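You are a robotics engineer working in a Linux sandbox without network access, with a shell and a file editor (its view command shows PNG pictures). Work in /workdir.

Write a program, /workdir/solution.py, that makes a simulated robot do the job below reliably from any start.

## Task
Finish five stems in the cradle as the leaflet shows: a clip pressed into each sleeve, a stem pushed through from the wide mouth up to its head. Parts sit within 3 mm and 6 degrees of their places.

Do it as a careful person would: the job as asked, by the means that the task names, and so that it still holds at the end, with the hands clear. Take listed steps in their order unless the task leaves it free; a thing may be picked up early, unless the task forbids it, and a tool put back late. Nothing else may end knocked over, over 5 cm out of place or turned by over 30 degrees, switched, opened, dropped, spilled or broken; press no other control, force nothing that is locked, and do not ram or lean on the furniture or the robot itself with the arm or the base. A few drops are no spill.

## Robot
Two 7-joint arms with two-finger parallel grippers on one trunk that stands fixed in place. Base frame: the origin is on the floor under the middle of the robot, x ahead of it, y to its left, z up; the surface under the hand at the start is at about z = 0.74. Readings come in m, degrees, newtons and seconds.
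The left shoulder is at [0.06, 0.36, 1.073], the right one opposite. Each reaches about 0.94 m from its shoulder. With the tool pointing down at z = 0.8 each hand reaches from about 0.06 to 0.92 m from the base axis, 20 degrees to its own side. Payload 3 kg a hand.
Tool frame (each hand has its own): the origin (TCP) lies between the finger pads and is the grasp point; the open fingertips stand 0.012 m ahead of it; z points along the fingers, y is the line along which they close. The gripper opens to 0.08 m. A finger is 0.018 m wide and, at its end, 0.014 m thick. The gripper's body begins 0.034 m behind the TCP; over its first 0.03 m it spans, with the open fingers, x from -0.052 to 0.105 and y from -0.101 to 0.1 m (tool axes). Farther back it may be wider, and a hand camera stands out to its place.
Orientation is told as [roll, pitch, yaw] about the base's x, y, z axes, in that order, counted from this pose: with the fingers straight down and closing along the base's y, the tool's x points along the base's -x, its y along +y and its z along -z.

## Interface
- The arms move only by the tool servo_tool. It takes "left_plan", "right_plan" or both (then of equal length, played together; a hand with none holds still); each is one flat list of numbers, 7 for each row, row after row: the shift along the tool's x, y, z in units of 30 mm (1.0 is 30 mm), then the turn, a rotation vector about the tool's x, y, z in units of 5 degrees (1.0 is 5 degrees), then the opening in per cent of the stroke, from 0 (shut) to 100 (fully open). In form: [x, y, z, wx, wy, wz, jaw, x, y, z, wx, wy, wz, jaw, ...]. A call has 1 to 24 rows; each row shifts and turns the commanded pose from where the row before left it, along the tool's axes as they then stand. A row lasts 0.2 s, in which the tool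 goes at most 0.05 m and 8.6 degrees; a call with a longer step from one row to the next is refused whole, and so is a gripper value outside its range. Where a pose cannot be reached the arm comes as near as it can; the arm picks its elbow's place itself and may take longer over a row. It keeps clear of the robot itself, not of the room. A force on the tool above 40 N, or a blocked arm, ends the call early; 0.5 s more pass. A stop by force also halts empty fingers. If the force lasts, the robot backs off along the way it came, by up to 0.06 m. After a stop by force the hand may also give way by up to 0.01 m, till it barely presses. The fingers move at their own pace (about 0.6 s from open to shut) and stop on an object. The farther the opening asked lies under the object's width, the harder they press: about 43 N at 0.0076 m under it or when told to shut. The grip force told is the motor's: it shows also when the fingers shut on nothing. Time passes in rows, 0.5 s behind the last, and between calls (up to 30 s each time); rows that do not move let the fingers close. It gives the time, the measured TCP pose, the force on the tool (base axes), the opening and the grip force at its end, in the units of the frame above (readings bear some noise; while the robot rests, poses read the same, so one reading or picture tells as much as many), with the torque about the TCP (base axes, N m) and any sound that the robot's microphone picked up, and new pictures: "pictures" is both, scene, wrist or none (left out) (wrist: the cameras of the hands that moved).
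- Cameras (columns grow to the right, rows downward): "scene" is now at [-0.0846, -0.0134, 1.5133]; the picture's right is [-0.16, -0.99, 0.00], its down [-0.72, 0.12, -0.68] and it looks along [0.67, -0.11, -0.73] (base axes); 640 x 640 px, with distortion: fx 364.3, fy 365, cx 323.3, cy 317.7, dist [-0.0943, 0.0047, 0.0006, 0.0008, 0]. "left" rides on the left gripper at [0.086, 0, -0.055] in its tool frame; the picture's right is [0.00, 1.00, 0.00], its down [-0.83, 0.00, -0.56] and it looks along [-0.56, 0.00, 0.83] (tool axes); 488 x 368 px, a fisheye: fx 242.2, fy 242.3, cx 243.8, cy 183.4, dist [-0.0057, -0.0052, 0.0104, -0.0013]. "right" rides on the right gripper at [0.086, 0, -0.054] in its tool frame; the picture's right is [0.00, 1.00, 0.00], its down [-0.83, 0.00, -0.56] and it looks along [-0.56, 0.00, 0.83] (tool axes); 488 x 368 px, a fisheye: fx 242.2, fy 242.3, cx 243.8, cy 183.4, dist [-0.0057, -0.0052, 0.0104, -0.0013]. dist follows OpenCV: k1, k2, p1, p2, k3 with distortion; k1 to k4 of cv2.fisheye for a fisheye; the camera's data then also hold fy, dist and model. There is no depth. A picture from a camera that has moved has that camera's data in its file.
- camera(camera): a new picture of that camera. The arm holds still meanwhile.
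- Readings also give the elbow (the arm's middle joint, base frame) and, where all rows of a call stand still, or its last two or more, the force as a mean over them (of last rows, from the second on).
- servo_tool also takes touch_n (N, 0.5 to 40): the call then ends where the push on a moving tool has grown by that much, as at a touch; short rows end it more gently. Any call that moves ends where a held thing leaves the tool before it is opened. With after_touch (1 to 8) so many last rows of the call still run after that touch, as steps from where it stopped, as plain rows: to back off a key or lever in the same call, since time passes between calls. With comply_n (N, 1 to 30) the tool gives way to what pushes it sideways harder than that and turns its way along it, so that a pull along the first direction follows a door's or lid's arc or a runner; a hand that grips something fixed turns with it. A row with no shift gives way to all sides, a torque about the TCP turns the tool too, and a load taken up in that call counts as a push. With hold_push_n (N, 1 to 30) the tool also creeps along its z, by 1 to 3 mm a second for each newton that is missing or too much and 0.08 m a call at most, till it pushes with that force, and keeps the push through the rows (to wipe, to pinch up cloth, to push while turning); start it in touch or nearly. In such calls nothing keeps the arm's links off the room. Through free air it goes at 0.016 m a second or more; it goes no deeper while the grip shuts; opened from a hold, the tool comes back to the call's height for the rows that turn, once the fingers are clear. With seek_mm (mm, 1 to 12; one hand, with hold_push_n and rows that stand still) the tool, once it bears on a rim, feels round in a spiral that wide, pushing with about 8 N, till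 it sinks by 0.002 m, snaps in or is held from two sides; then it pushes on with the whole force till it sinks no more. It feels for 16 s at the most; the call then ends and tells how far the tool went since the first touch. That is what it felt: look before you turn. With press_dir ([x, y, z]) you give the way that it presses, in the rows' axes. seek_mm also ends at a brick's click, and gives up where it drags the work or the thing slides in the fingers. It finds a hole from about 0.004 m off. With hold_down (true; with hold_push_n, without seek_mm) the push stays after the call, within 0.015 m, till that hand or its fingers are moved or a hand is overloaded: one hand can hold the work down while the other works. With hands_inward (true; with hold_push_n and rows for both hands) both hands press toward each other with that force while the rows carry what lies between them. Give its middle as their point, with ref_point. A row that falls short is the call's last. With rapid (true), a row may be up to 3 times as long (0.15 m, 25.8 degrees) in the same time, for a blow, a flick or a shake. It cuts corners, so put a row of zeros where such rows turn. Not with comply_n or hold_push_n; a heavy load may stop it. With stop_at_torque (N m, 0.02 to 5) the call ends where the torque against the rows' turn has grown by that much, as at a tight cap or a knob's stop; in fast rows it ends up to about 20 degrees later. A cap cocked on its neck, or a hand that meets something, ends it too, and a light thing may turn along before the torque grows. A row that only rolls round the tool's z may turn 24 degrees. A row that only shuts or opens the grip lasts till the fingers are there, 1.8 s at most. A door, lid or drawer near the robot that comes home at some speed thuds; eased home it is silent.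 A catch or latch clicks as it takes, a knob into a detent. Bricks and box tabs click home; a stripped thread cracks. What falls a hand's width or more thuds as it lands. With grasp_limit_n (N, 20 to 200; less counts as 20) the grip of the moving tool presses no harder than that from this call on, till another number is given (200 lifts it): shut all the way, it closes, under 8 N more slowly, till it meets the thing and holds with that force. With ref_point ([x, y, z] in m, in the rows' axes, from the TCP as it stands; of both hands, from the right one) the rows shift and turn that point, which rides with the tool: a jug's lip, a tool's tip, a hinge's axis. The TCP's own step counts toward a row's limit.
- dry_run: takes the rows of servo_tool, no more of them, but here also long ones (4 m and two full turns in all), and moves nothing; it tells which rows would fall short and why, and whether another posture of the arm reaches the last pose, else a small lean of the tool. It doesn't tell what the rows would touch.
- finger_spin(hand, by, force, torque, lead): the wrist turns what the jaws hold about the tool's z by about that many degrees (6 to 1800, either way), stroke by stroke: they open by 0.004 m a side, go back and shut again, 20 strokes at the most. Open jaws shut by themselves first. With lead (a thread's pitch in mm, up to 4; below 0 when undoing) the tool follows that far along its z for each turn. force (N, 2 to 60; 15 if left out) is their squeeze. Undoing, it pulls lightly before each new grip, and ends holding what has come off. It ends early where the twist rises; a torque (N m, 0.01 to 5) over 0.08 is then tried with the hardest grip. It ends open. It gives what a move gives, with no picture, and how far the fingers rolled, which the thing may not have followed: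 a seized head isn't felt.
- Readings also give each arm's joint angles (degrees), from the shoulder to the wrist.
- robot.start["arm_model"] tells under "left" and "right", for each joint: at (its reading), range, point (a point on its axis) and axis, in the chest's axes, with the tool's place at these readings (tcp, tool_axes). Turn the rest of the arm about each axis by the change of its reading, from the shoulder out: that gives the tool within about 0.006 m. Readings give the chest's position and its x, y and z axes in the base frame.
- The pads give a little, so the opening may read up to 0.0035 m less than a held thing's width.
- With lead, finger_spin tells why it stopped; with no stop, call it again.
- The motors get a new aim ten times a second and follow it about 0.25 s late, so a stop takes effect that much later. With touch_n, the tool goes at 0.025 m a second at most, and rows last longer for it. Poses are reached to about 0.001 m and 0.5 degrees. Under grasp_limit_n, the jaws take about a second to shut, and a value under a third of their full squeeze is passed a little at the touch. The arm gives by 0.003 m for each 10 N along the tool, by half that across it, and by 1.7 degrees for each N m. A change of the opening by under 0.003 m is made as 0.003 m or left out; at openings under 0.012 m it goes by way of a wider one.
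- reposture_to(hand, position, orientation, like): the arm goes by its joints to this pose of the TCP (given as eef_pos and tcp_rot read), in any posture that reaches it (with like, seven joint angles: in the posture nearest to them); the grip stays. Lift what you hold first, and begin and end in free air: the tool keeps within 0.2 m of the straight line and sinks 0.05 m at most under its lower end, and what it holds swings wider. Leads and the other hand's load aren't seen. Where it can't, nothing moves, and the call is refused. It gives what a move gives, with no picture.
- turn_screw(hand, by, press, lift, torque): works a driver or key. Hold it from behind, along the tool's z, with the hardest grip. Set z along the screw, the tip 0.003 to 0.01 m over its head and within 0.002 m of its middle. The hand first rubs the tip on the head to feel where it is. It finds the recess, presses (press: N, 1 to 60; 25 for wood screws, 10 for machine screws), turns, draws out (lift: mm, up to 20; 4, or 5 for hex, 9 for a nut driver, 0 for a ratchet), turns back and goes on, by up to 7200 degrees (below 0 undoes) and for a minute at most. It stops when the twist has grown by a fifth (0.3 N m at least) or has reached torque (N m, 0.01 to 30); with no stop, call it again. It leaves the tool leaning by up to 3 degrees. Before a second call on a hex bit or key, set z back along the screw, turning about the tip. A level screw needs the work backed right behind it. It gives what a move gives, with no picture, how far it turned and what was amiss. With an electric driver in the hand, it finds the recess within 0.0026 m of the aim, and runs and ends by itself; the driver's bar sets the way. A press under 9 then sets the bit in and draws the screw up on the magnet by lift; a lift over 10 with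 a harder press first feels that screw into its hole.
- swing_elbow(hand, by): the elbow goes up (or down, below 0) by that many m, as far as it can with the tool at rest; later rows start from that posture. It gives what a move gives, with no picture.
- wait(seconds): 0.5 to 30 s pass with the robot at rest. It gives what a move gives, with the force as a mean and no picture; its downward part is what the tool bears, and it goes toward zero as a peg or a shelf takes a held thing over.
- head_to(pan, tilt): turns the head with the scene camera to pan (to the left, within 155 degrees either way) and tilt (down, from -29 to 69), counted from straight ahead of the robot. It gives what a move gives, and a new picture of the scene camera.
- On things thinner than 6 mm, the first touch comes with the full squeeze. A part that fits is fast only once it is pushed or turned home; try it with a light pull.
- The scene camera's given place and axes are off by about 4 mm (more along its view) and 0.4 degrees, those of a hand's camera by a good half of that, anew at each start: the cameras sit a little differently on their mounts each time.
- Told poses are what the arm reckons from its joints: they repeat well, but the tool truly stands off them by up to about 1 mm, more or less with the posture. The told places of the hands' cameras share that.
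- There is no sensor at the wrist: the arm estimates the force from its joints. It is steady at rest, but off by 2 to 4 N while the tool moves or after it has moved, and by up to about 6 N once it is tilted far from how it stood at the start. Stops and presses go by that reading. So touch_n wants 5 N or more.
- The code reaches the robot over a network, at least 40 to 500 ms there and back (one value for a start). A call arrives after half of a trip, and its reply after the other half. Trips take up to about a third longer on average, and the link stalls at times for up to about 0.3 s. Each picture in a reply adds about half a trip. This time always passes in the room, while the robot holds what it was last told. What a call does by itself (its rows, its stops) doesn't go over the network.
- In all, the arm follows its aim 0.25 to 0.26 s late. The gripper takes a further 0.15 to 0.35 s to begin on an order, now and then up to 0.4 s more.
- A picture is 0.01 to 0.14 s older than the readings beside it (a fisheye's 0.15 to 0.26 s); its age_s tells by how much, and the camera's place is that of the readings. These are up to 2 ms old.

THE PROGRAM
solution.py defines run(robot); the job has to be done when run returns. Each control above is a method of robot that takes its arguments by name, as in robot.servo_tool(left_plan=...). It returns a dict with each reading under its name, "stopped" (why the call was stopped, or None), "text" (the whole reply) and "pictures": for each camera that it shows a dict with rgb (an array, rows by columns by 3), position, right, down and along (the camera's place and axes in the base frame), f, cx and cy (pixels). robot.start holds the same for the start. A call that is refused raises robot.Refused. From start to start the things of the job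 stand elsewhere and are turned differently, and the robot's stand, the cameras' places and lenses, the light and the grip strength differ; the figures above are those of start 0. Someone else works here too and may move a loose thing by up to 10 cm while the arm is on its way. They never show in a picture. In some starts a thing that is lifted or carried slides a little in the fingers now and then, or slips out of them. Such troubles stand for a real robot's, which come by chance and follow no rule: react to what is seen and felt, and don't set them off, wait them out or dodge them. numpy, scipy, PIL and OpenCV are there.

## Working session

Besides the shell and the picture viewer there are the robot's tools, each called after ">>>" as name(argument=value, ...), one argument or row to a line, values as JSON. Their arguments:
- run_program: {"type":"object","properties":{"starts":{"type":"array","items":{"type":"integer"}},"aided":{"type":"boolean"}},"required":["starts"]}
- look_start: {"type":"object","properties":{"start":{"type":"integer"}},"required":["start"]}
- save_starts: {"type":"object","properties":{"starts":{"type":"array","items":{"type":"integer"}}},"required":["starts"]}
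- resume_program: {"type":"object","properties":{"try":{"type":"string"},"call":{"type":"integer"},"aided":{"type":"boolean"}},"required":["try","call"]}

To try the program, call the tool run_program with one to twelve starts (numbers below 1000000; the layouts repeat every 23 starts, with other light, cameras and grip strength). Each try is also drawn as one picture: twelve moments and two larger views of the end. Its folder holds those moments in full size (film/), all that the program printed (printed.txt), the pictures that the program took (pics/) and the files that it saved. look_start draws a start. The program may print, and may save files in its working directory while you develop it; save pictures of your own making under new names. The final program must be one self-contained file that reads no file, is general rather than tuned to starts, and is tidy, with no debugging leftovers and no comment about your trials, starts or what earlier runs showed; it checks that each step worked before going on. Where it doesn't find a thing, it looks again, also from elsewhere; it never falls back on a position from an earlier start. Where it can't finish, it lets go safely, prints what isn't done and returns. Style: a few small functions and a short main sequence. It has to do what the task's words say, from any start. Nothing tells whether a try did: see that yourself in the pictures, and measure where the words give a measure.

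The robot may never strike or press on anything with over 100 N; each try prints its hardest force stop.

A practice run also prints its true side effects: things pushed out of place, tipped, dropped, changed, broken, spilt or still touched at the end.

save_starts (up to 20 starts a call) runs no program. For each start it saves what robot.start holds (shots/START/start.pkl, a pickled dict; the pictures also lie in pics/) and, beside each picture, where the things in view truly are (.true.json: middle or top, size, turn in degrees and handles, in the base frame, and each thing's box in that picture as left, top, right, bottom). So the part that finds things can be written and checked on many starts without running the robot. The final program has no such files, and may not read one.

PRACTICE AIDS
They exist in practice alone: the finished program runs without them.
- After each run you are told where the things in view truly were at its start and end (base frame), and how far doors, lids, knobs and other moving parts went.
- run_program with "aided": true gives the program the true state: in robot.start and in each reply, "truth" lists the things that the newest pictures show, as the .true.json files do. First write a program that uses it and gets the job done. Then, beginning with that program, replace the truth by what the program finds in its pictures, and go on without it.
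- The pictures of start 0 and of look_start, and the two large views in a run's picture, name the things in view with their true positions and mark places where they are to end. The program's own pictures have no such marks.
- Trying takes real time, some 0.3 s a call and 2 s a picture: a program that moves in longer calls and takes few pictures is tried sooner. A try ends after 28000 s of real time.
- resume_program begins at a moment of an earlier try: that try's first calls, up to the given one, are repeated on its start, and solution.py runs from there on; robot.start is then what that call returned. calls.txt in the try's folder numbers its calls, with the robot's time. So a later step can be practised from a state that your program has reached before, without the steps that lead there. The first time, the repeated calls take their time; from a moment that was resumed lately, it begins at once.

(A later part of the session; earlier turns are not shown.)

View /workdir/tmp/m.png

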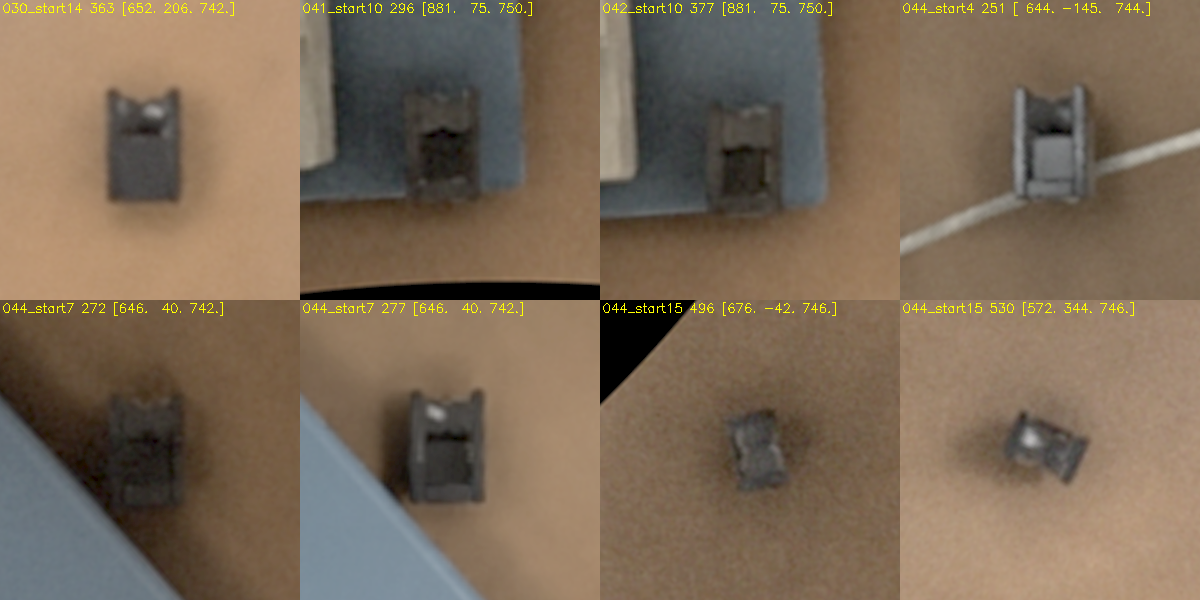

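```bash
cd /workdir && wc -l src/*.py && cat src/c_find.py
```

```text
   123 src/a_geometry.py
   135 src/b_vision.py
   127 src/base.py
   127 src/base_old.py
   308 src/c_find.py
   119 src/d_arms.py
   233 src/e_plan.py
   112 src/f_job.py
   179 src/g_steps.py
   340 src/h_stems.py
    40 src/i_main.py
    45 src/survey_exp.py
    17 src/x1.py
    14 src/x2.py
    11 src/x3.py
    19 src/x4.py
    35 src/x5.py
   135 src/z_dev.py
  2119 total


# ---------------------------------------------------------------- finding things

def level(xs, ys, z):
    return np.stack(np.broadcast_arrays(xs[:, None], ys[None, :], z), axis=-1).astype(float)


def from_above(view, image, places):
    """The image's values at these places, and which of them the camera sees steeply enough."""
    pixels = view.project(places)
    steep = apart(places, view.place) < 1.3 * (view.place[2] - places[..., 2])
    return sample(image, pixels), (sample(view.free, pixels) > 0) & steep


def around(view, z):
    return level(*[np.arange(middle - 240, middle + 240, 2.0) for middle in view.place[:2]], z)


def shifted(image, by):
    return cv2.warpAffine(image, np.float32([[1, 0, -by[1]], [0, 1, -by[0]]]), image.shape[::-1],
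                          borderMode=cv2.BORDER_REPLICATE)


def peaks(strength, valid, spacing, least):
    found = np.argwhere((strength == maximum_filter(strength, spacing)) & (strength > least) & valid)
    return sorted(map(tuple, found), key=lambda cell: -strength[cell])


def dark_lines(image, length, flank, step):
    """For each cell: how much darker than both its flanks a line through it is, and its direction."""
    yaws, answers = np.arange(0, 180, step), []
    for yaw in yaws:
        kernel = np.zeros((length + 1, length + 1), np.uint8)
        ends = [(8 * length * (1 + side * heading(yaw)[1::-1])).astype(int).tolist() for side in (1, -1)]
        cv2.line(kernel, *ends, 255, 1, cv2.LINE_AA, 4)
        line = cv2.filter2D(image, -1, kernel / kernel.sum())
        answers.append(np.minimum(*[shifted(line, heading(yaw + side) * flank) for side in (90, -90)]) - line)
    return np.max(answers, axis=0), yaws[np.argmax(answers, axis=0)]


def dark_spots(image, radius):
    """For each cell: how much darker it is than most of a ring round it."""
    ring = np.sort([shifted(image, heading(yaw) * radius) for yaw in np.arange(0, 360, 22.5)], axis=0)
    return ring[2] - image


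def share_of_views(views, warmth):
    """The cells of the table's map that most views show to be cooler in colour than this."""
    cool, seen = 0, 0
    for view in views:
        image, valid = from_above(view, view.warmth, level(MAP_X, MAP_Y, TABLE + 4))
        cool, seen = cool + (valid & (image < warmth)), seen + valid
    return cv2.morphologyEx(np.uint8(cool > 0.4 * seen), cv2.MORPH_CLOSE, np.ones((7, 7)))


def spot_cradle(views):
    """The cradle's rough place, from the broad blue strip between its seats and its rest bar."""
    blue = cv2.morphologyEx(share_of_views(views, -0.2), cv2.MORPH_OPEN, np.ones((25, 25)))
    for contour in cv2.findContours(blue, cv2.RETR_EXTERNAL, cv2.CHAIN_APPROX_NONE)[0]:
        (column, row), sides, angle = cv2.minAreaRect(contour)
        if 200 < max(sides) < 260 and 48 < min(sides) < 120:
            strip = Thing('cradle', np.array([MAP_X[0] + row, MAP_Y[0] + column, TABLE]), (45 - angle) % 90 - 45)
            return replace(strip, p=strip.at([0, -np.mean(STRIP), 0]))
    return None


def fit_cradle(view, cradle):
    """Fits the edges of the blue strip; the camera has to be above the strip."""
    for reach in ([10, 12, 3], [2, 2, 1]):
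        strip = cradle.at(grid((-116, 116), STRIP, [8]))
        cradle = view.slide(view.warmth, cradle, *view.outline([strip], 3.0), reach)
    return cradle


def block_shift(view, cradle):
    """How far along the seats this picture shows their block to be from where the cradle is thought to stand."""
    points, normals = view.outline([cradle.at(grid((-113, 113), (-37.6, 38.9), [27]))], 1.0)
    x, y, _ = cradle.local(points).T
    near, across = (abs(x - cradle.local(view.place)[0]) < 80) & (abs(x) < 112), heading(cradle.yaw + 90)
    image = np.abs(view.warmth - 0.1) - 0.7 * view.colour.min(axis=2)
    (shift, _), score = view.align(image, points[near], normals[near], [across, np.outer(np.sign(y[near]), across)], [4, 1])
    return across * shift * (score > 0.15)


def fit_stem(view, stem, reach, sleeve=None):
    """Fits a stem's outline, save what a sleeve hides; the head's edges are taken closer together, so that they count."""
    points, normals = view.outline([stem.at(solid) for solid in SHAPES['stem']], 0.7)
    keep = (stem.local(points)[:, 0] < 27) | (np.arange(len(points)) % 6 == 0)
    if sleeve:
        keep &= np.abs(sleeve.local(points)[:, 0] - 2) > 38
    return view.slide(view.unlike_stem, stem, points[keep], normals[keep], reach)


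def paler(view, stem):
    """Whether what was fitted is of a stem's pale yellow, which the wooden rails of the rest are not."""
    red, green, _ = np.median(sample(view.colour, view.project(stem.at(level(np.arange(30, 150, 4), np.array([-12, 0, 12]), 0)))), axis=0).T
    return (green - red)[1] - (green - red)[::2].min() > 0.14


def fit_tip(view, shaft):
    """The white tip that is hinged to the end of a shaft."""
    hinge, tips = Thing('tip', shaft.at([63, 0, 0]), shaft.yaw), []
    for bend in range(-84, 85, 12):
        solids = [replace(hinge, yaw=hinge.yaw + bend).at(solid) for solid in SHAPES['tip']]
        tip = view.slide(view.warmth - view.colour[..., 2], hinge, *view.outline(solids, 1.0), [12, 0, 8])
        tips.append(replace(tip, yaw=tip.yaw + bend))
    return max(tips, key=score_of)


def find_stems(view, least=0.57):
    """The stems that lie on the table or on their rest; a stem's origin is the back of its head."""
    places = around(view, REST_HEIGHT)
    dim, valid = from_above(view, blur(view.unlike_stem, 1.0), places)
    yellow = np.abs(from_above(view, blur(view.warmth, 1.0), places)[0] - 0.42) < 0.28
    strength, yaws = dark_lines(np.where(valid, dim, np.median(dim)), 70, 4, 2.5)
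    stems = []
    for cell in peaks(strength, valid & yellow, 9, 0.35):
        if not any(covers(stem, places[cell]) for stem in stems):
            line = view.fit(Thing('shaft', places[cell], yaws[cell]), [0, 3, 3], view.unlike_stem)
            ways = [Thing('stem', line.at([-105 * side, 0, 0]), line.yaw + 90 - 90 * side) for side in (1, -1)]
            stem = fit_stem(view, max((fit_stem(view, way, [70, 0, 0]) for way in ways), key=score_of), [3, 2, 1])
            if stem.score > least and view.shows(stem.at(grid((-5, 20, 60), [0], [0]))).all() and paler(view, stem):
                stems.append(stem)
    return stems


def roll_of(view, stem):
    """By how many eighths of a turn a stem is rolled to its left, from where the dark slot in its head shows."""
    facing = round((90 - bearing(stem.local(view.place)[1:])) / 45)
    contrasts = {facing + 2: 0.15}
    for eighths in (facing - 1, facing, facing + 1):
        face = level(np.arange(1, 10), np.array([-3.75, -1, 0, 1, 3.75]), 3.5) @ turn('x', -45 * eighths).T
        dark = sample(view.unlike_stem, view.project(stem.at(face))).mean(axis=0)
        contrasts[eighths] = dark[1:-1].mean() - max(dark[0], dark[-1])
    return max(contrasts, key=contrasts.get) % 4


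def rolled_over(view, sleeve):
    """The side (1 is its left) at which a picture from above shows a sleeve's pocket sticking out; 0 if it is on top."""
    light = sample(view.unblack, view.project(sleeve.at(level(np.arange(-1, 6), np.array([-12, -8.3, 0, 8.3, 12]), 5)))).mean(axis=0)
    return (light[[1, 3]] - light[2] < 0.35 * (light[[0, 4]] - light[2])) @ [-1, 1]


def find_bar(view):
    """The white bar that may lie among the parts."""
    places = around(view, TABLE + 4)
    image, valid = from_above(view, view.warmth, places)
    strength, yaws = dark_lines(blur(image, 3.0), 80, 13, 6)
    bars = [view.fit(Thing('bar', places[cell] * [1, 1, 0] + TABLE * UP, yaws[cell]), [14, 6, 4], view.warmth)
            for cell in peaks(strength, valid & (np.abs(image - 0.1) < 0.3), 31, 0.25)]
    return [bar for bar in bars if bar.score > 0.3 and view.shows(bar.at(grid((-80, 80), [0], [0]))).all()]


def read_clip(view, seen, yaw):
    """Fits a clip in a close picture. Face up, it shows a dark recess away from its roller's end."""
    fits = [max((view.fit(Thing(kind, seen.p + rise * UP, yaw + spin), [2, 2, 15]) for spin in range(-75, 90, 30)), key=score_of)
            for kind, rise in (('clip face down', 0), ('clip on its side', 1.3), ('clip on its end', 3.3))]
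    flat, best = fits[0], max(fits, key=score_of)
    behind, ahead, rails = [np.median(sample(view.light, view.project(flat.at(grid(xs, ys, [2]))))) for xs, ys in (
        ((-3, -2.5, -2, -1.5), (-1.2, 0, 1.2)), ((1.5, 2, 2.5, 3), (-1.2, 0, 1.2)), (range(-3, 4), (-2.9, 2.9)))]
    if abs(np.median(sample(view.warmth, view.project(best.at(grid(range(-3, 4), (-1.7, 0, 1.7), [2]))))) - 0.1) > 0.27:
        return replace(best, score=0)
    if min(rails - min(ahead, behind), abs(ahead - behind)) > 0.15 and flat.score > 0.7 * best.score:
        return replace(flat, kind='clip', yaw=wrap(flat.yaw + 180 * (ahead < behind)))
    return best


def covers(part, p):
    corners = np.vstack(SHAPES[part.kind])[:, :2]
    return ((corners.min(axis=0) - 5 < part.local(p)[:2]) & (part.local(p)[:2] < corners.max(axis=0) + 5)).all()


def score_of(thing):
    return thing.score


def cell_of(points):
    return (np.clip(points[..., 0] - MAP_X[0] + 0.5, 0, len(MAP_X) - 1).astype(int),
            np.clip(points[..., 1] - MAP_Y[0] + 0.5, 0, len(MAP_Y) - 1).astype(int))


def paint(heights, corners):
    """Raises a height map to the top of a convex solid."""
    hull = cv2.convexHull(np.int32(cell_of(corners)[::-1]).T.copy())
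    mask = cv2.fillConvexPoly(np.zeros(heights.shape, np.uint8), hull, 1)
    heights[mask > 0] = np.maximum(heights[mask > 0], corners[:, 2].max())


class Bench:
    """What is known of the table: the cradle and its stations, the leaflet behind it and the loose things."""

    def __init__(self):
        self.cradle, self.stations, self.things, self.setbacks = None, [], [], []
        self.fixed = np.full((len(MAP_X), len(MAP_Y)), TABLE, np.float32)
        self.leaflet = self.fixed + np.float32(60 + 1.75 * np.maximum(MAP_X - 900, 0))[:, None]
        self.in_the_way = self.fixed.copy()

    def furnish(self, cradle, views):
        """Maps the cradle, the rest under the stems, and the leaflet."""
        self.cradle, stems = cradle, self.loose('stem')
        self.stations = [Station(Thing('sleeve', cradle.at([x, 0, SEAT_HEIGHT - TABLE]), cradle.yaw + 90)) for x in (90, 45, 0, -45, -90)]
        for xs, ys, top in CRADLE_BLOCKS:
            paint(self.fixed, cradle.at(grid(xs, ys, [top])))
        if stems:
            middle = Thing('rest', np.median([stem.p for stem in stems], axis=0), np.median([stem.yaw for stem in stems]))
            paint(self.fixed, middle.at(grid((55, 175), (-95, 95), [-3])))
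        self.in_the_way = maximum_filter(np.where(self.fixed > TABLE + 8, self.fixed + 10, 0), 3)
        pale = share_of_views(views, 0.36) * (maximum_filter(self.fixed, 15) == TABLE)
        pale[MAP_X < cradle.p[0] + 90] = 0
        behind = np.maximum.accumulate(cv2.morphologyEx(pale, cv2.MORPH_OPEN, np.ones((31, 61))), axis=0)
        behind[MAP_X > cradle.p[0] + 200] = 1
        self.leaflet = np.float32(TABLE + 1.75 * np.cumsum(maximum_filter(behind, (9, 21)), axis=0))

    def seated(self):
        return [part for station in self.stations for part in station.parts()]

    def seat_in(self, view, station):
        """A station's seat, where this picture shows it."""
        return replace(station.seat, p=station.seat.p + block_shift(view, self.cradle))

    def sleeve_in(self, view, station, play):
        """The sleeve that the picture shows lying the right way round between the lips of a seat, if any."""
        seat = self.seat_in(view, station)
        sleeve, reversed_ = [view.fit(replace(seat, yaw=seat.yaw + flip), [6, 5, 6]) for flip in (0, 180)]
        off = np.abs(np.r_[seat.local(sleeve.p)[:2], wrap(sleeve.yaw - seat.yaw)])
        return sleeve if sleeve.score > max(0.4, reversed_.score) and (off < [play, 3, 4]).all() else None

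    def floor(self, points):
        return self.fixed[cell_of(points)]

    def open_to(self, view, points):
        """Which points are on the table, and not hidden by the cradle or what is seated in it."""
        rays = [points + (view.place - points) * rise / (view.place[2] - points[..., 2:]) for rise in (0, 10, 20, 30)]
        x, y = np.moveaxis(self.cradle.local(points)[..., :2], -1, 0)
        return (np.all([self.in_the_way[cell_of(ray)] < ray[..., 2] for ray in rays], axis=0)
                & (self.leaflet[cell_of(points)] == TABLE) & (x > -247) & (y > -420) & (y < 480))

    def resting(self, view, kind, p, yaw):
        """The part that is seen in the direction of p, lying on the table or on the cradle's plate."""
        z = min(self.floor(p), TABLE + 8) - SHAPES[kind][0][:, 2].min() if p[2] < SEAT_HEIGHT else p[2]
        return Thing(kind, view.place + (p - view.place) * (view.place[2] - z) / (view.place[2] - p[2]), yaw)

    def darkness(self, view, z):
        """The picture laid out on the table's level or the seats': places, their light and tint, and which count."""
        places = around(view, z)
        image, valid = from_above(view, blur(view.unblack, 1.0), places)
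        tint = 1.5 * np.maximum(np.abs(from_above(view, blur(view.warmth, 1.0), places)[0] - 0.1) - 0.2, 0)
        there = self.open_to(view, places) if z < SEAT_HEIGHT else self.floor(places) > TABLE + 28
        return places, image, tint, minimum_filter(valid, 5) & there

    def dark_parts(self, view):
        """The loose sleeves and clips that a picture from above shows."""
        seated, found = self.seated(), []
        for z in (SEAT_HEIGHT, TABLE + 5):
            places, image, tint, valid = self.darkness(view, z)
            strength, yaws = dark_lines(blur(image, 1.5), 30, 9, 10)
            for cell in peaks(strength - tint, valid, 15, 0.7):
                if not any(covers(other, places[cell]) for other in seated):
                    rough = view.fit(self.resting(view, 'sleeve', places[cell], yaws[cell]), [14, 5, 10])
                    sleeve = max((view.fit(replace(rough, yaw=rough.yaw + flip), [3, 2, 4]) for flip in (0, 180)), key=score_of)
                    if sleeve.score > 0.45 and not any(covers(other, sleeve.p) for other in found):
                        found.append(sleeve)
        strength = dark_spots(blur(image, 0.7), 5.5) - tint
        for cell in peaks(strength, valid, 7, 0.55):
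            clip = replace(self.resting(view, 'clip', places[cell], 0), score=strength[cell] / 2.5)
            if not any(covers(other, clip.p) for other in found):
                found.append(clip)
        return found

    def stems(self, view, least=0.57):
        """The loose stems that a picture from above shows."""
        return [stem for stem in find_stems(view, least)
                if (np.abs(self.cradle.local(stem.at([100, 0, 0]))[:2] - [0, 75]) > [130, 95]).any()]

    def loose(self, kind):
        return [thing for thing in self.things if thing.kind.startswith(kind)]

    def doubt(self, part):
        """How often something has been tried in vain where the part lies."""
        return sum(apart(place, part.p) < 15 for place in self.setbacks)

    def promise(self, part):
        return part.score + on_block(part) - 0.4 * self.doubt(part)

    def note(self, sightings):
        """Each sighting takes the place of what was thought to lie there."""
        for new in sorted(sightings, key=score_of):
            middle = new.at(np.vstack(SHAPES[new.kind]).mean(axis=0))
            self.things = [old for old in self.things if old.kind[:4] != new.kind[:4] or not covers(old, middle)] + [new]
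        self.things = [thing for thing in self.things if thing.kind != 'clip'
                       or not any(covers(sleeve, thing.p) for sleeve in self.loose('sleeve'))]

    def heights(self, without=None):
        """The height of everything that a hand could run into."""
        heights = np.maximum(self.fixed, self.leaflet)
        for thing in self.things + self.seated():
            for solid in SHAPES[thing.kind] * (thing is not without):
                paint(heights, thing.at(solid))
        return heights

    def free_spots(self, part):
        """Places on the table with room to set this part down and take it again."""
        spots = grid(np.arange(570, 780, 20), self.cradle.p[1] + np.arange(-120, 390, 20), [TABLE])
        room = distance_transform_edt(self.heights(part) == TABLE)[cell_of(spots)]
        spots, room = spots[room > 22 + SHAPES[part.kind][0].max()], room[room > 22 + SHAPES[part.kind][0].max()]
        effort = apart(spots, [600, 100, 0]) - 4 * np.minimum(room, 60)
        return spots[np.argsort(effort)] - SHAPES[part.kind][0][:, 2].min() * UP
```

```bash
cd /workdir && cat t46.py t47.py && cat src/a_geometry.py src/b_vision.py
```

```text
from tv import *
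import collections
cnt=collections.Counter()
for run in sorted(glob.glob('runs/0[34]*_start*')):
  if not os.path.exists(run+'/views.pkl'): continue
  for l in runviews(run):
    if l['tag']=='clip' and 'camera_place' in l:
        v=rv(l); ts=[t for t in l['truth'] if t['name']=='roller clip']
        if not ts: continue
        t=min(ts,key=lambda t:apart(np.array(t['centre'])*1000,v.place)); p=np.array(t['centre'])*1000
        if apart(p,v.place)>12 or v.place[2]-p[2]>170 or p[2]>765: continue
        h=round((t['foot_top_z'][1]-t['foot_top_z'][0])*1000); z=740 if t['foot_top_z'][0]<0.745 else 748
        true='end' if h>10 else 'side' if t['tilt']>45 and t['tilt']<135 else 'down' if t['tilt']>135 else 'clip'
        r=read_clip(v,Thing('clip',np.r_[p[:2]+np.random.uniform(-.7,.7,2),z+2.5],0),0)
        cnt[true,r.kind]+=1
        if r.kind.split()[-1]!=true or r.score<0.42 or true=='end' and l['call']>495: print(run,l['call'],true,t['tilt'],h,r.kind,'%.2f'%r.score,(r.p-p).round(1),round(v.place[2]-p[2]))
print(cnt)
from tv import *
ims=[]
for run,c in (('030_start14',363),('041_start10',296),('042_start10',377),('044_start4',251),('044_start7',272),('044_start7',277),('044_start15',496),('044_start15',530)):
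    l=[l for l in runviews('runs/'+run) if l['call']==c][0]; v=rv(l)
    t=min(truth(l,'roller clip'),key=lambda t:apart(t.p,v.place))
    ims.append(label(patch(v,t,t.p[2]+2,half=15,res=0.1),f'{run} {c} {t.p}'))
    z=740 if t.p[2]<748 else 748
    seen=Thing('clip',np.r_[t.p[:2],z+2.5],0)
    fits=[max((v.fit(Thing(kind, seen.p + rise * UP, spin), [2, 2, 15]) for spin in range(-75, 90, 30)), key=score_of) for kind, rise in (('clip face down', 0), ('clip on its side', 1.3), ('clip on its end', 3.3))]
    print(run,c,[round(float(f.score),2) for f in fits],[(f.p-t.p)[:2] for f in fits])
sheet(ims,4)
import contextlib
import itertools
from dataclasses import dataclass, replace

import cv2
import numpy as np
from scipy.ndimage import distance_transform_edt, maximum_filter, minimum_filter
from scipy.spatial.transform import Rotation

UP = np.array([0.0, 0.0, 1.0])
FINGERS_DOWN = np.diag([-1.0, 1.0, -1.0])
TABLE = 740.0


# ---------------------------------------------------------------- geometry

def turn(axes, angles):
    return Rotation.from_euler(axes, angles, degrees=True).as_matrix()


def attitude(angles):
    """Tool axes for (yaw, lean, roll). A positive lean raises the camera's side of the hand."""
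    return turn('ZXY', np.asarray(angles, float)[..., [0, 2, 1]]) @ FINGERS_DOWN


def angles_of(axes, rough_yaw):
    yaw, roll, lean = Rotation.from_matrix(axes @ FINGERS_DOWN).as_euler('ZXY', degrees=True)
    return np.array([rough_yaw + wrap(yaw - rough_yaw), lean, roll])


def unit(vector):
    return vector / np.linalg.norm(vector, axis=-1, keepdims=True)


def wrap(angle):
    return (angle + 180) % 360 - 180


def bearing(vector):
    return np.degrees(np.arctan2(vector[..., 1], vector[..., 0]))


def heading(yaw):
    return np.stack([np.cos(np.radians(yaw)), np.sin(np.radians(yaw)), np.zeros_like(yaw)], axis=-1)


def apart(a, b):
    """The distance between places as seen from above."""
    return np.linalg.norm(np.subtract(a, b)[..., :2], axis=-1)


def grid(*ranges):
    """Every combination of the values, one in each row."""
    return np.array(list(itertools.product(*ranges)), float)


def rod(start, end, radius):
    """The corners of a cylinder along x."""
    ring = [heading(a)[:2] * radius for a in range(0, 360, 20)]
    return np.array([[x, y, z] for x in (start, end) for y, z in ring])


@dataclass(eq=False)
class Thing:
    """A part or fixture: where its origin is, and where its x axis points."""
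    kind: str
    p: np.ndarray
    yaw: float
    score: float = 0.0

    def at(self, points):
        return self.p + np.asarray(points, float) @ turn('z', self.yaw).T

    def local(self, points):
        return (points - self.p) @ turn('z', self.yaw)


# ---------------------------------------------------------------- the parts and the cradle

SHAPES = {
    'sleeve': [rod(-34, -8, 8), rod(-8, 34, 7.4), grid((-5.5, 9.5), (-5.5, 5.5), (0, 8.5))]
              + [grid((x - 0.9, x + 0.9), (-11.5, 11.5), (-1.5, 0.5)) for x in (-8.4, 10.6, 15.2)],
    'clip': [grid((-5.8, 5.8), (-3.8, 3.8), (-2.5, 2.5))],
    'clip face down': [grid((-5.8, 5.8), (-3.8, 3.8), (-2.5, 2.5))],
    'clip on its side': [grid((-5.8, 5.8), (-2.5, 2.5), (-3.8, 3.8))],
    'clip on its end': [grid((-3.8, 3.8), (-2.5, 2.5), (-5.8, 5.8))],
    'stem': [grid((0, 15), (-5.75, 5.75), (-4, 4)), rod(15, 26, 4), rod(26, 203, 3.25)],
    'shaft': [rod(-60, 60, 3.25)],
    'tip': [rod(0, 9, 2.7), rod(9, 15, 1.6), rod(15, 22, 2.5)],
    'bar': [grid((-90, 90), (-18, 18), (0, 4)), grid((-90, 90), (-5, 5), (0, 12))],
}
STRIP = (38.0, 112.5)
CRADLE_BLOCKS = [((-116, 116), (-41, 149), 8), ((-113, 113), (-38, 38), 30), ((-113, 113), (112.5, 132), 27),
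                 ((-107, 107), (-33, -22), 38), ((-107, 107), (22, 33), 38)]
SEAT_HEIGHT, POSTS, REST_HEIGHT = TABLE + 35.5, TABLE + 38, TABLE + 15
MAP_X, MAP_Y = np.arange(400, 1060), np.arange(-660, 700)


def on_block(part):
    return part.p[2] > TABLE + 30


def pocket_of(sleeve):
    return Thing('clip', sleeve.at([1.9, 0, 10]), sleeve.yaw)


def stem_in(sleeve, short=0, higher=0):
    """A stem on a sleeve's axis, short of home by so much."""
    return Thing('stem', sleeve.at([-49.5 - short, 0, higher]), sleeve.yaw)


@dataclass(eq=False)
class Station:
    """A seat of the cradle, and what has been put together in it."""
    seat: Thing
    sleeve: Thing = None
    clip: bool = False
    stem: bool = False

    def parts(self):
        if not self.sleeve:
            return []
        return [self.sleeve] + [pocket_of(self.sleeve)] * self.clip + [stem_in(self.sleeve)] * self.stem


# ---------------------------------------------------------------- pictures

PAD_BIAS = np.array([3.05, -0.03, -2.01])


def finger_solids(gap):
    """Pads and links of both fingers, in the tool's axes."""
    sections = [(12, 0, 14), (-6, 0, 15), (-20, 12, 28), (-34, 12, 28)]
    rings = [grid((-9, 9), (gap / 2 + inner, gap / 2 + outer), [z]) for z, inner, outer in sections]
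    return [np.vstack(pair) * [1, side, 1] for pair in zip(rings, rings[1:]) for side in (1, -1)]


def sample(image, pixels):
    flat = np.asarray(pixels, np.float32).reshape(-1, pixels.shape[-2], 2)
    values = cv2.remap(image, flat, None, cv2.INTER_LINEAR, borderMode=cv2.BORDER_REPLICATE)
    return values.reshape(pixels.shape[:-1] + image.shape[2:])


def blur(image, sigma):
    return cv2.GaussianBlur(image, (0, 0), sigma)


def camera_pose(picture):
    return np.array(picture['position']) * 1000, np.array([picture[key] for key in ('right', 'down', 'along')])


class View:
    """A hand camera's picture, with the pose of the hand that took it."""

    def __init__(self, picture, hand, tcp):
        self.picture, self.hand, self.tcp, self.gap = picture, hand, tcp, hand.gap
        self.axes = camera_pose(picture)[1]
        self.tool_axes = self.axes.T @ hand.camera_axes
        self.place = tcp + self.tool_axes @ hand.camera_place
        self.focal = np.array([picture['f'], picture['fy']])
        self.centre = np.array([picture['cx'], picture['cy']])
        self.lens = np.r_[picture['dist'][::-1], 1.0]
        self.colour = np.log(blur(picture['rgb'].astype(np.float32), 0.5) + 10)
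        self.light = self.colour.max(axis=2)
        self.warmth = self.colour[..., 0] - self.colour[..., 2]
        self.unblack = self.light + 0.6 * np.abs(self.warmth - 0.1)
        self.unlike_stem = -self.colour[..., 1] - np.minimum(self.colour[..., 1] - self.colour[..., 0], 0)
        self.free = self.free_of_hand()

    def project(self, points):
        d = (points - self.place) @ self.axes.T
        radius = np.hypot(d[..., 0], d[..., 1]) + 1e-9
        angle = np.arctan2(radius, d[..., 2])
        scale = angle * np.polyval(self.lens, angle ** 2) / radius
        return d[..., :2] * scale[..., None] * self.focal + self.centre

    def from_tool(self, points):
        return self.tcp + points @ self.tool_axes.T

    def free_of_hand(self):
        mask = np.zeros(self.light.shape, np.uint8)
        cv2.circle(mask, self.centre.astype(int).tolist(), int(self.focal[0]), 1, -1)
        mask[[0, -1]] = 0
        body = [grid((-21, 21), (y, y + 20), (-34, -60)) for y in range(-100, 100, 20)]
        for solid in finger_solids(self.gap) + body:
            hull = cv2.convexHull(self.project(self.from_tool(solid)).round().astype(np.int32))
            cv2.fillConvexPoly(mask, hull, 0)
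        return cv2.erode(mask, np.ones((3, 3)))

    def shows(self, points):
        return sample(self.free, self.project(points)) > 0

    def outline(self, solids, spacing):
        """Visible points on the outline of convex solids, and the outward normals in the picture."""
        pixels = [self.project(solid).astype(np.float32) for solid in solids]
        hulls = [cv2.convexHull(corners, returnPoints=False).ravel() for corners in pixels]
        points, normals = [], []
        for solid, corners, hull in zip(solids, pixels, hulls):
            for a, b in zip(hull, np.roll(hull, -1)):
                count = max(round(np.linalg.norm(solid[b] - solid[a]) / spacing), 1)
                along = corners[b] - corners[a]
                if np.linalg.norm(along) > 0.8:
                    points += list(solid[a] + np.outer((np.arange(count) + 0.5) / count, solid[b] - solid[a]))
                    normals += [np.array([along[1], -along[0]]) / np.linalg.norm(along)] * count
        points, normals = np.array(points), np.array(normals)
        beside = self.project(points) + normals
        keep = self.shows(points)
        for corners, hull in zip(pixels, hulls):
            keep &= [cv2.pointPolygonTest(corners[hull], pixel, False) < 0 for pixel in beside.tolist()]
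        return points[keep], normals[keep]

    def align(self, image, points, normals, motions, reach):
        """How far along each motion the edges fit the image's outward rises best, and how well."""
        if len(points) < 6:
            return np.zeros(len(motions)), 0.0
        motions = np.array([np.broadcast_to(motion, points.shape) for motion in motions])
        per_pixel = 1 / np.linalg.norm(self.project(points + motions) - self.project(points), axis=2).mean(axis=1)
        counts = np.ceil(np.divide(reach, 1.5 * per_pixel))
        stages = [(grid(*[np.arange(-n, n + 1) for n in counts]) * 1.5, 1.2, 1.8)]
        stages += [(grid(*[range(-2, 3) if n else [0] for n in counts]) * step, 0.6, 1.1) for step in (0.6, 0.25, 0.1)]
        best = np.zeros(len(motions))
        for steps, sigma, width in stages:
            trials, smooth = best + steps * per_pixel, blur(image, sigma)
            pixels = self.project(points + np.tensordot(trials, motions, 1))
            rise = sample(smooth, pixels + normals * width) - sample(smooth, pixels - normals * width)
            scores = np.tanh(rise / 0.6).mean(axis=1)
            best = trials[scores.argmax()]
        return best, scores.max()

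    def slide(self, image, thing, points, normals, reach):
        """The thing, shifted and turned on its level to where its edges fit best."""
        motions = [heading(thing.yaw), heading(thing.yaw + 90), np.cross(UP, points - thing.p) * np.pi / 180]
        (x, y, spin), score = self.align(image, points, normals, motions, reach)
        return replace(thing, p=thing.at([x, y, 0]), yaw=wrap(thing.yaw + spin), score=score)

    def fit(self, thing, reach, image=None):
        """Fits the outline of a thing that is lower in the image than its ground: by default, blacker."""
        solids = [thing.at(solid) for solid in SHAPES[thing.kind]]
        return self.slide(self.unblack if image is None else image, thing, *self.outline(solids, 1.0), reach)


def camera_offset(view):
    """How far the camera sits from its given place, from the edges of the open pads."""
    points, outward = [], []
    for side in (1, -1):
        edges = [((8, 8.1, -5), (7.9, 8.1, 9.9), (0, 1, 0)), ((-8, 6.9, -5), (8, 6.7, -5), (0, 1, 0)),
                 ((-8, 1, -5), (-8, 6.9, -5), (0, 0, -1)), ((7.9, 2, 9.9), (7.9, 8.1, 9.9), (0, 0, 1))]
        for start, end, away in edges:
            line = (np.linspace(start, end, 16)[2:-2] + [0, view.gap / 2, 0]) * [1, side, 1]
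            pixels = view.project(view.from_tool(line))
            normal = np.gradient(pixels, axis=0)[:, ::-1] * [1, -1]
            beyond = view.project(view.from_tool(line + np.multiply(away, [1, side, 1]) * 0.1)) - pixels
            normal *= np.sign((normal * beyond).sum(axis=1, keepdims=True))
            points.append(line + PAD_BIAS)
            outward.append(normal / np.linalg.norm(normal, axis=1, keepdims=True))
    shift, score = view.align(view.light, view.from_tool(np.vstack(points)), np.vstack(outward),
                              view.tool_axes.T, [7, 6, 7])
    return -shift, score
```

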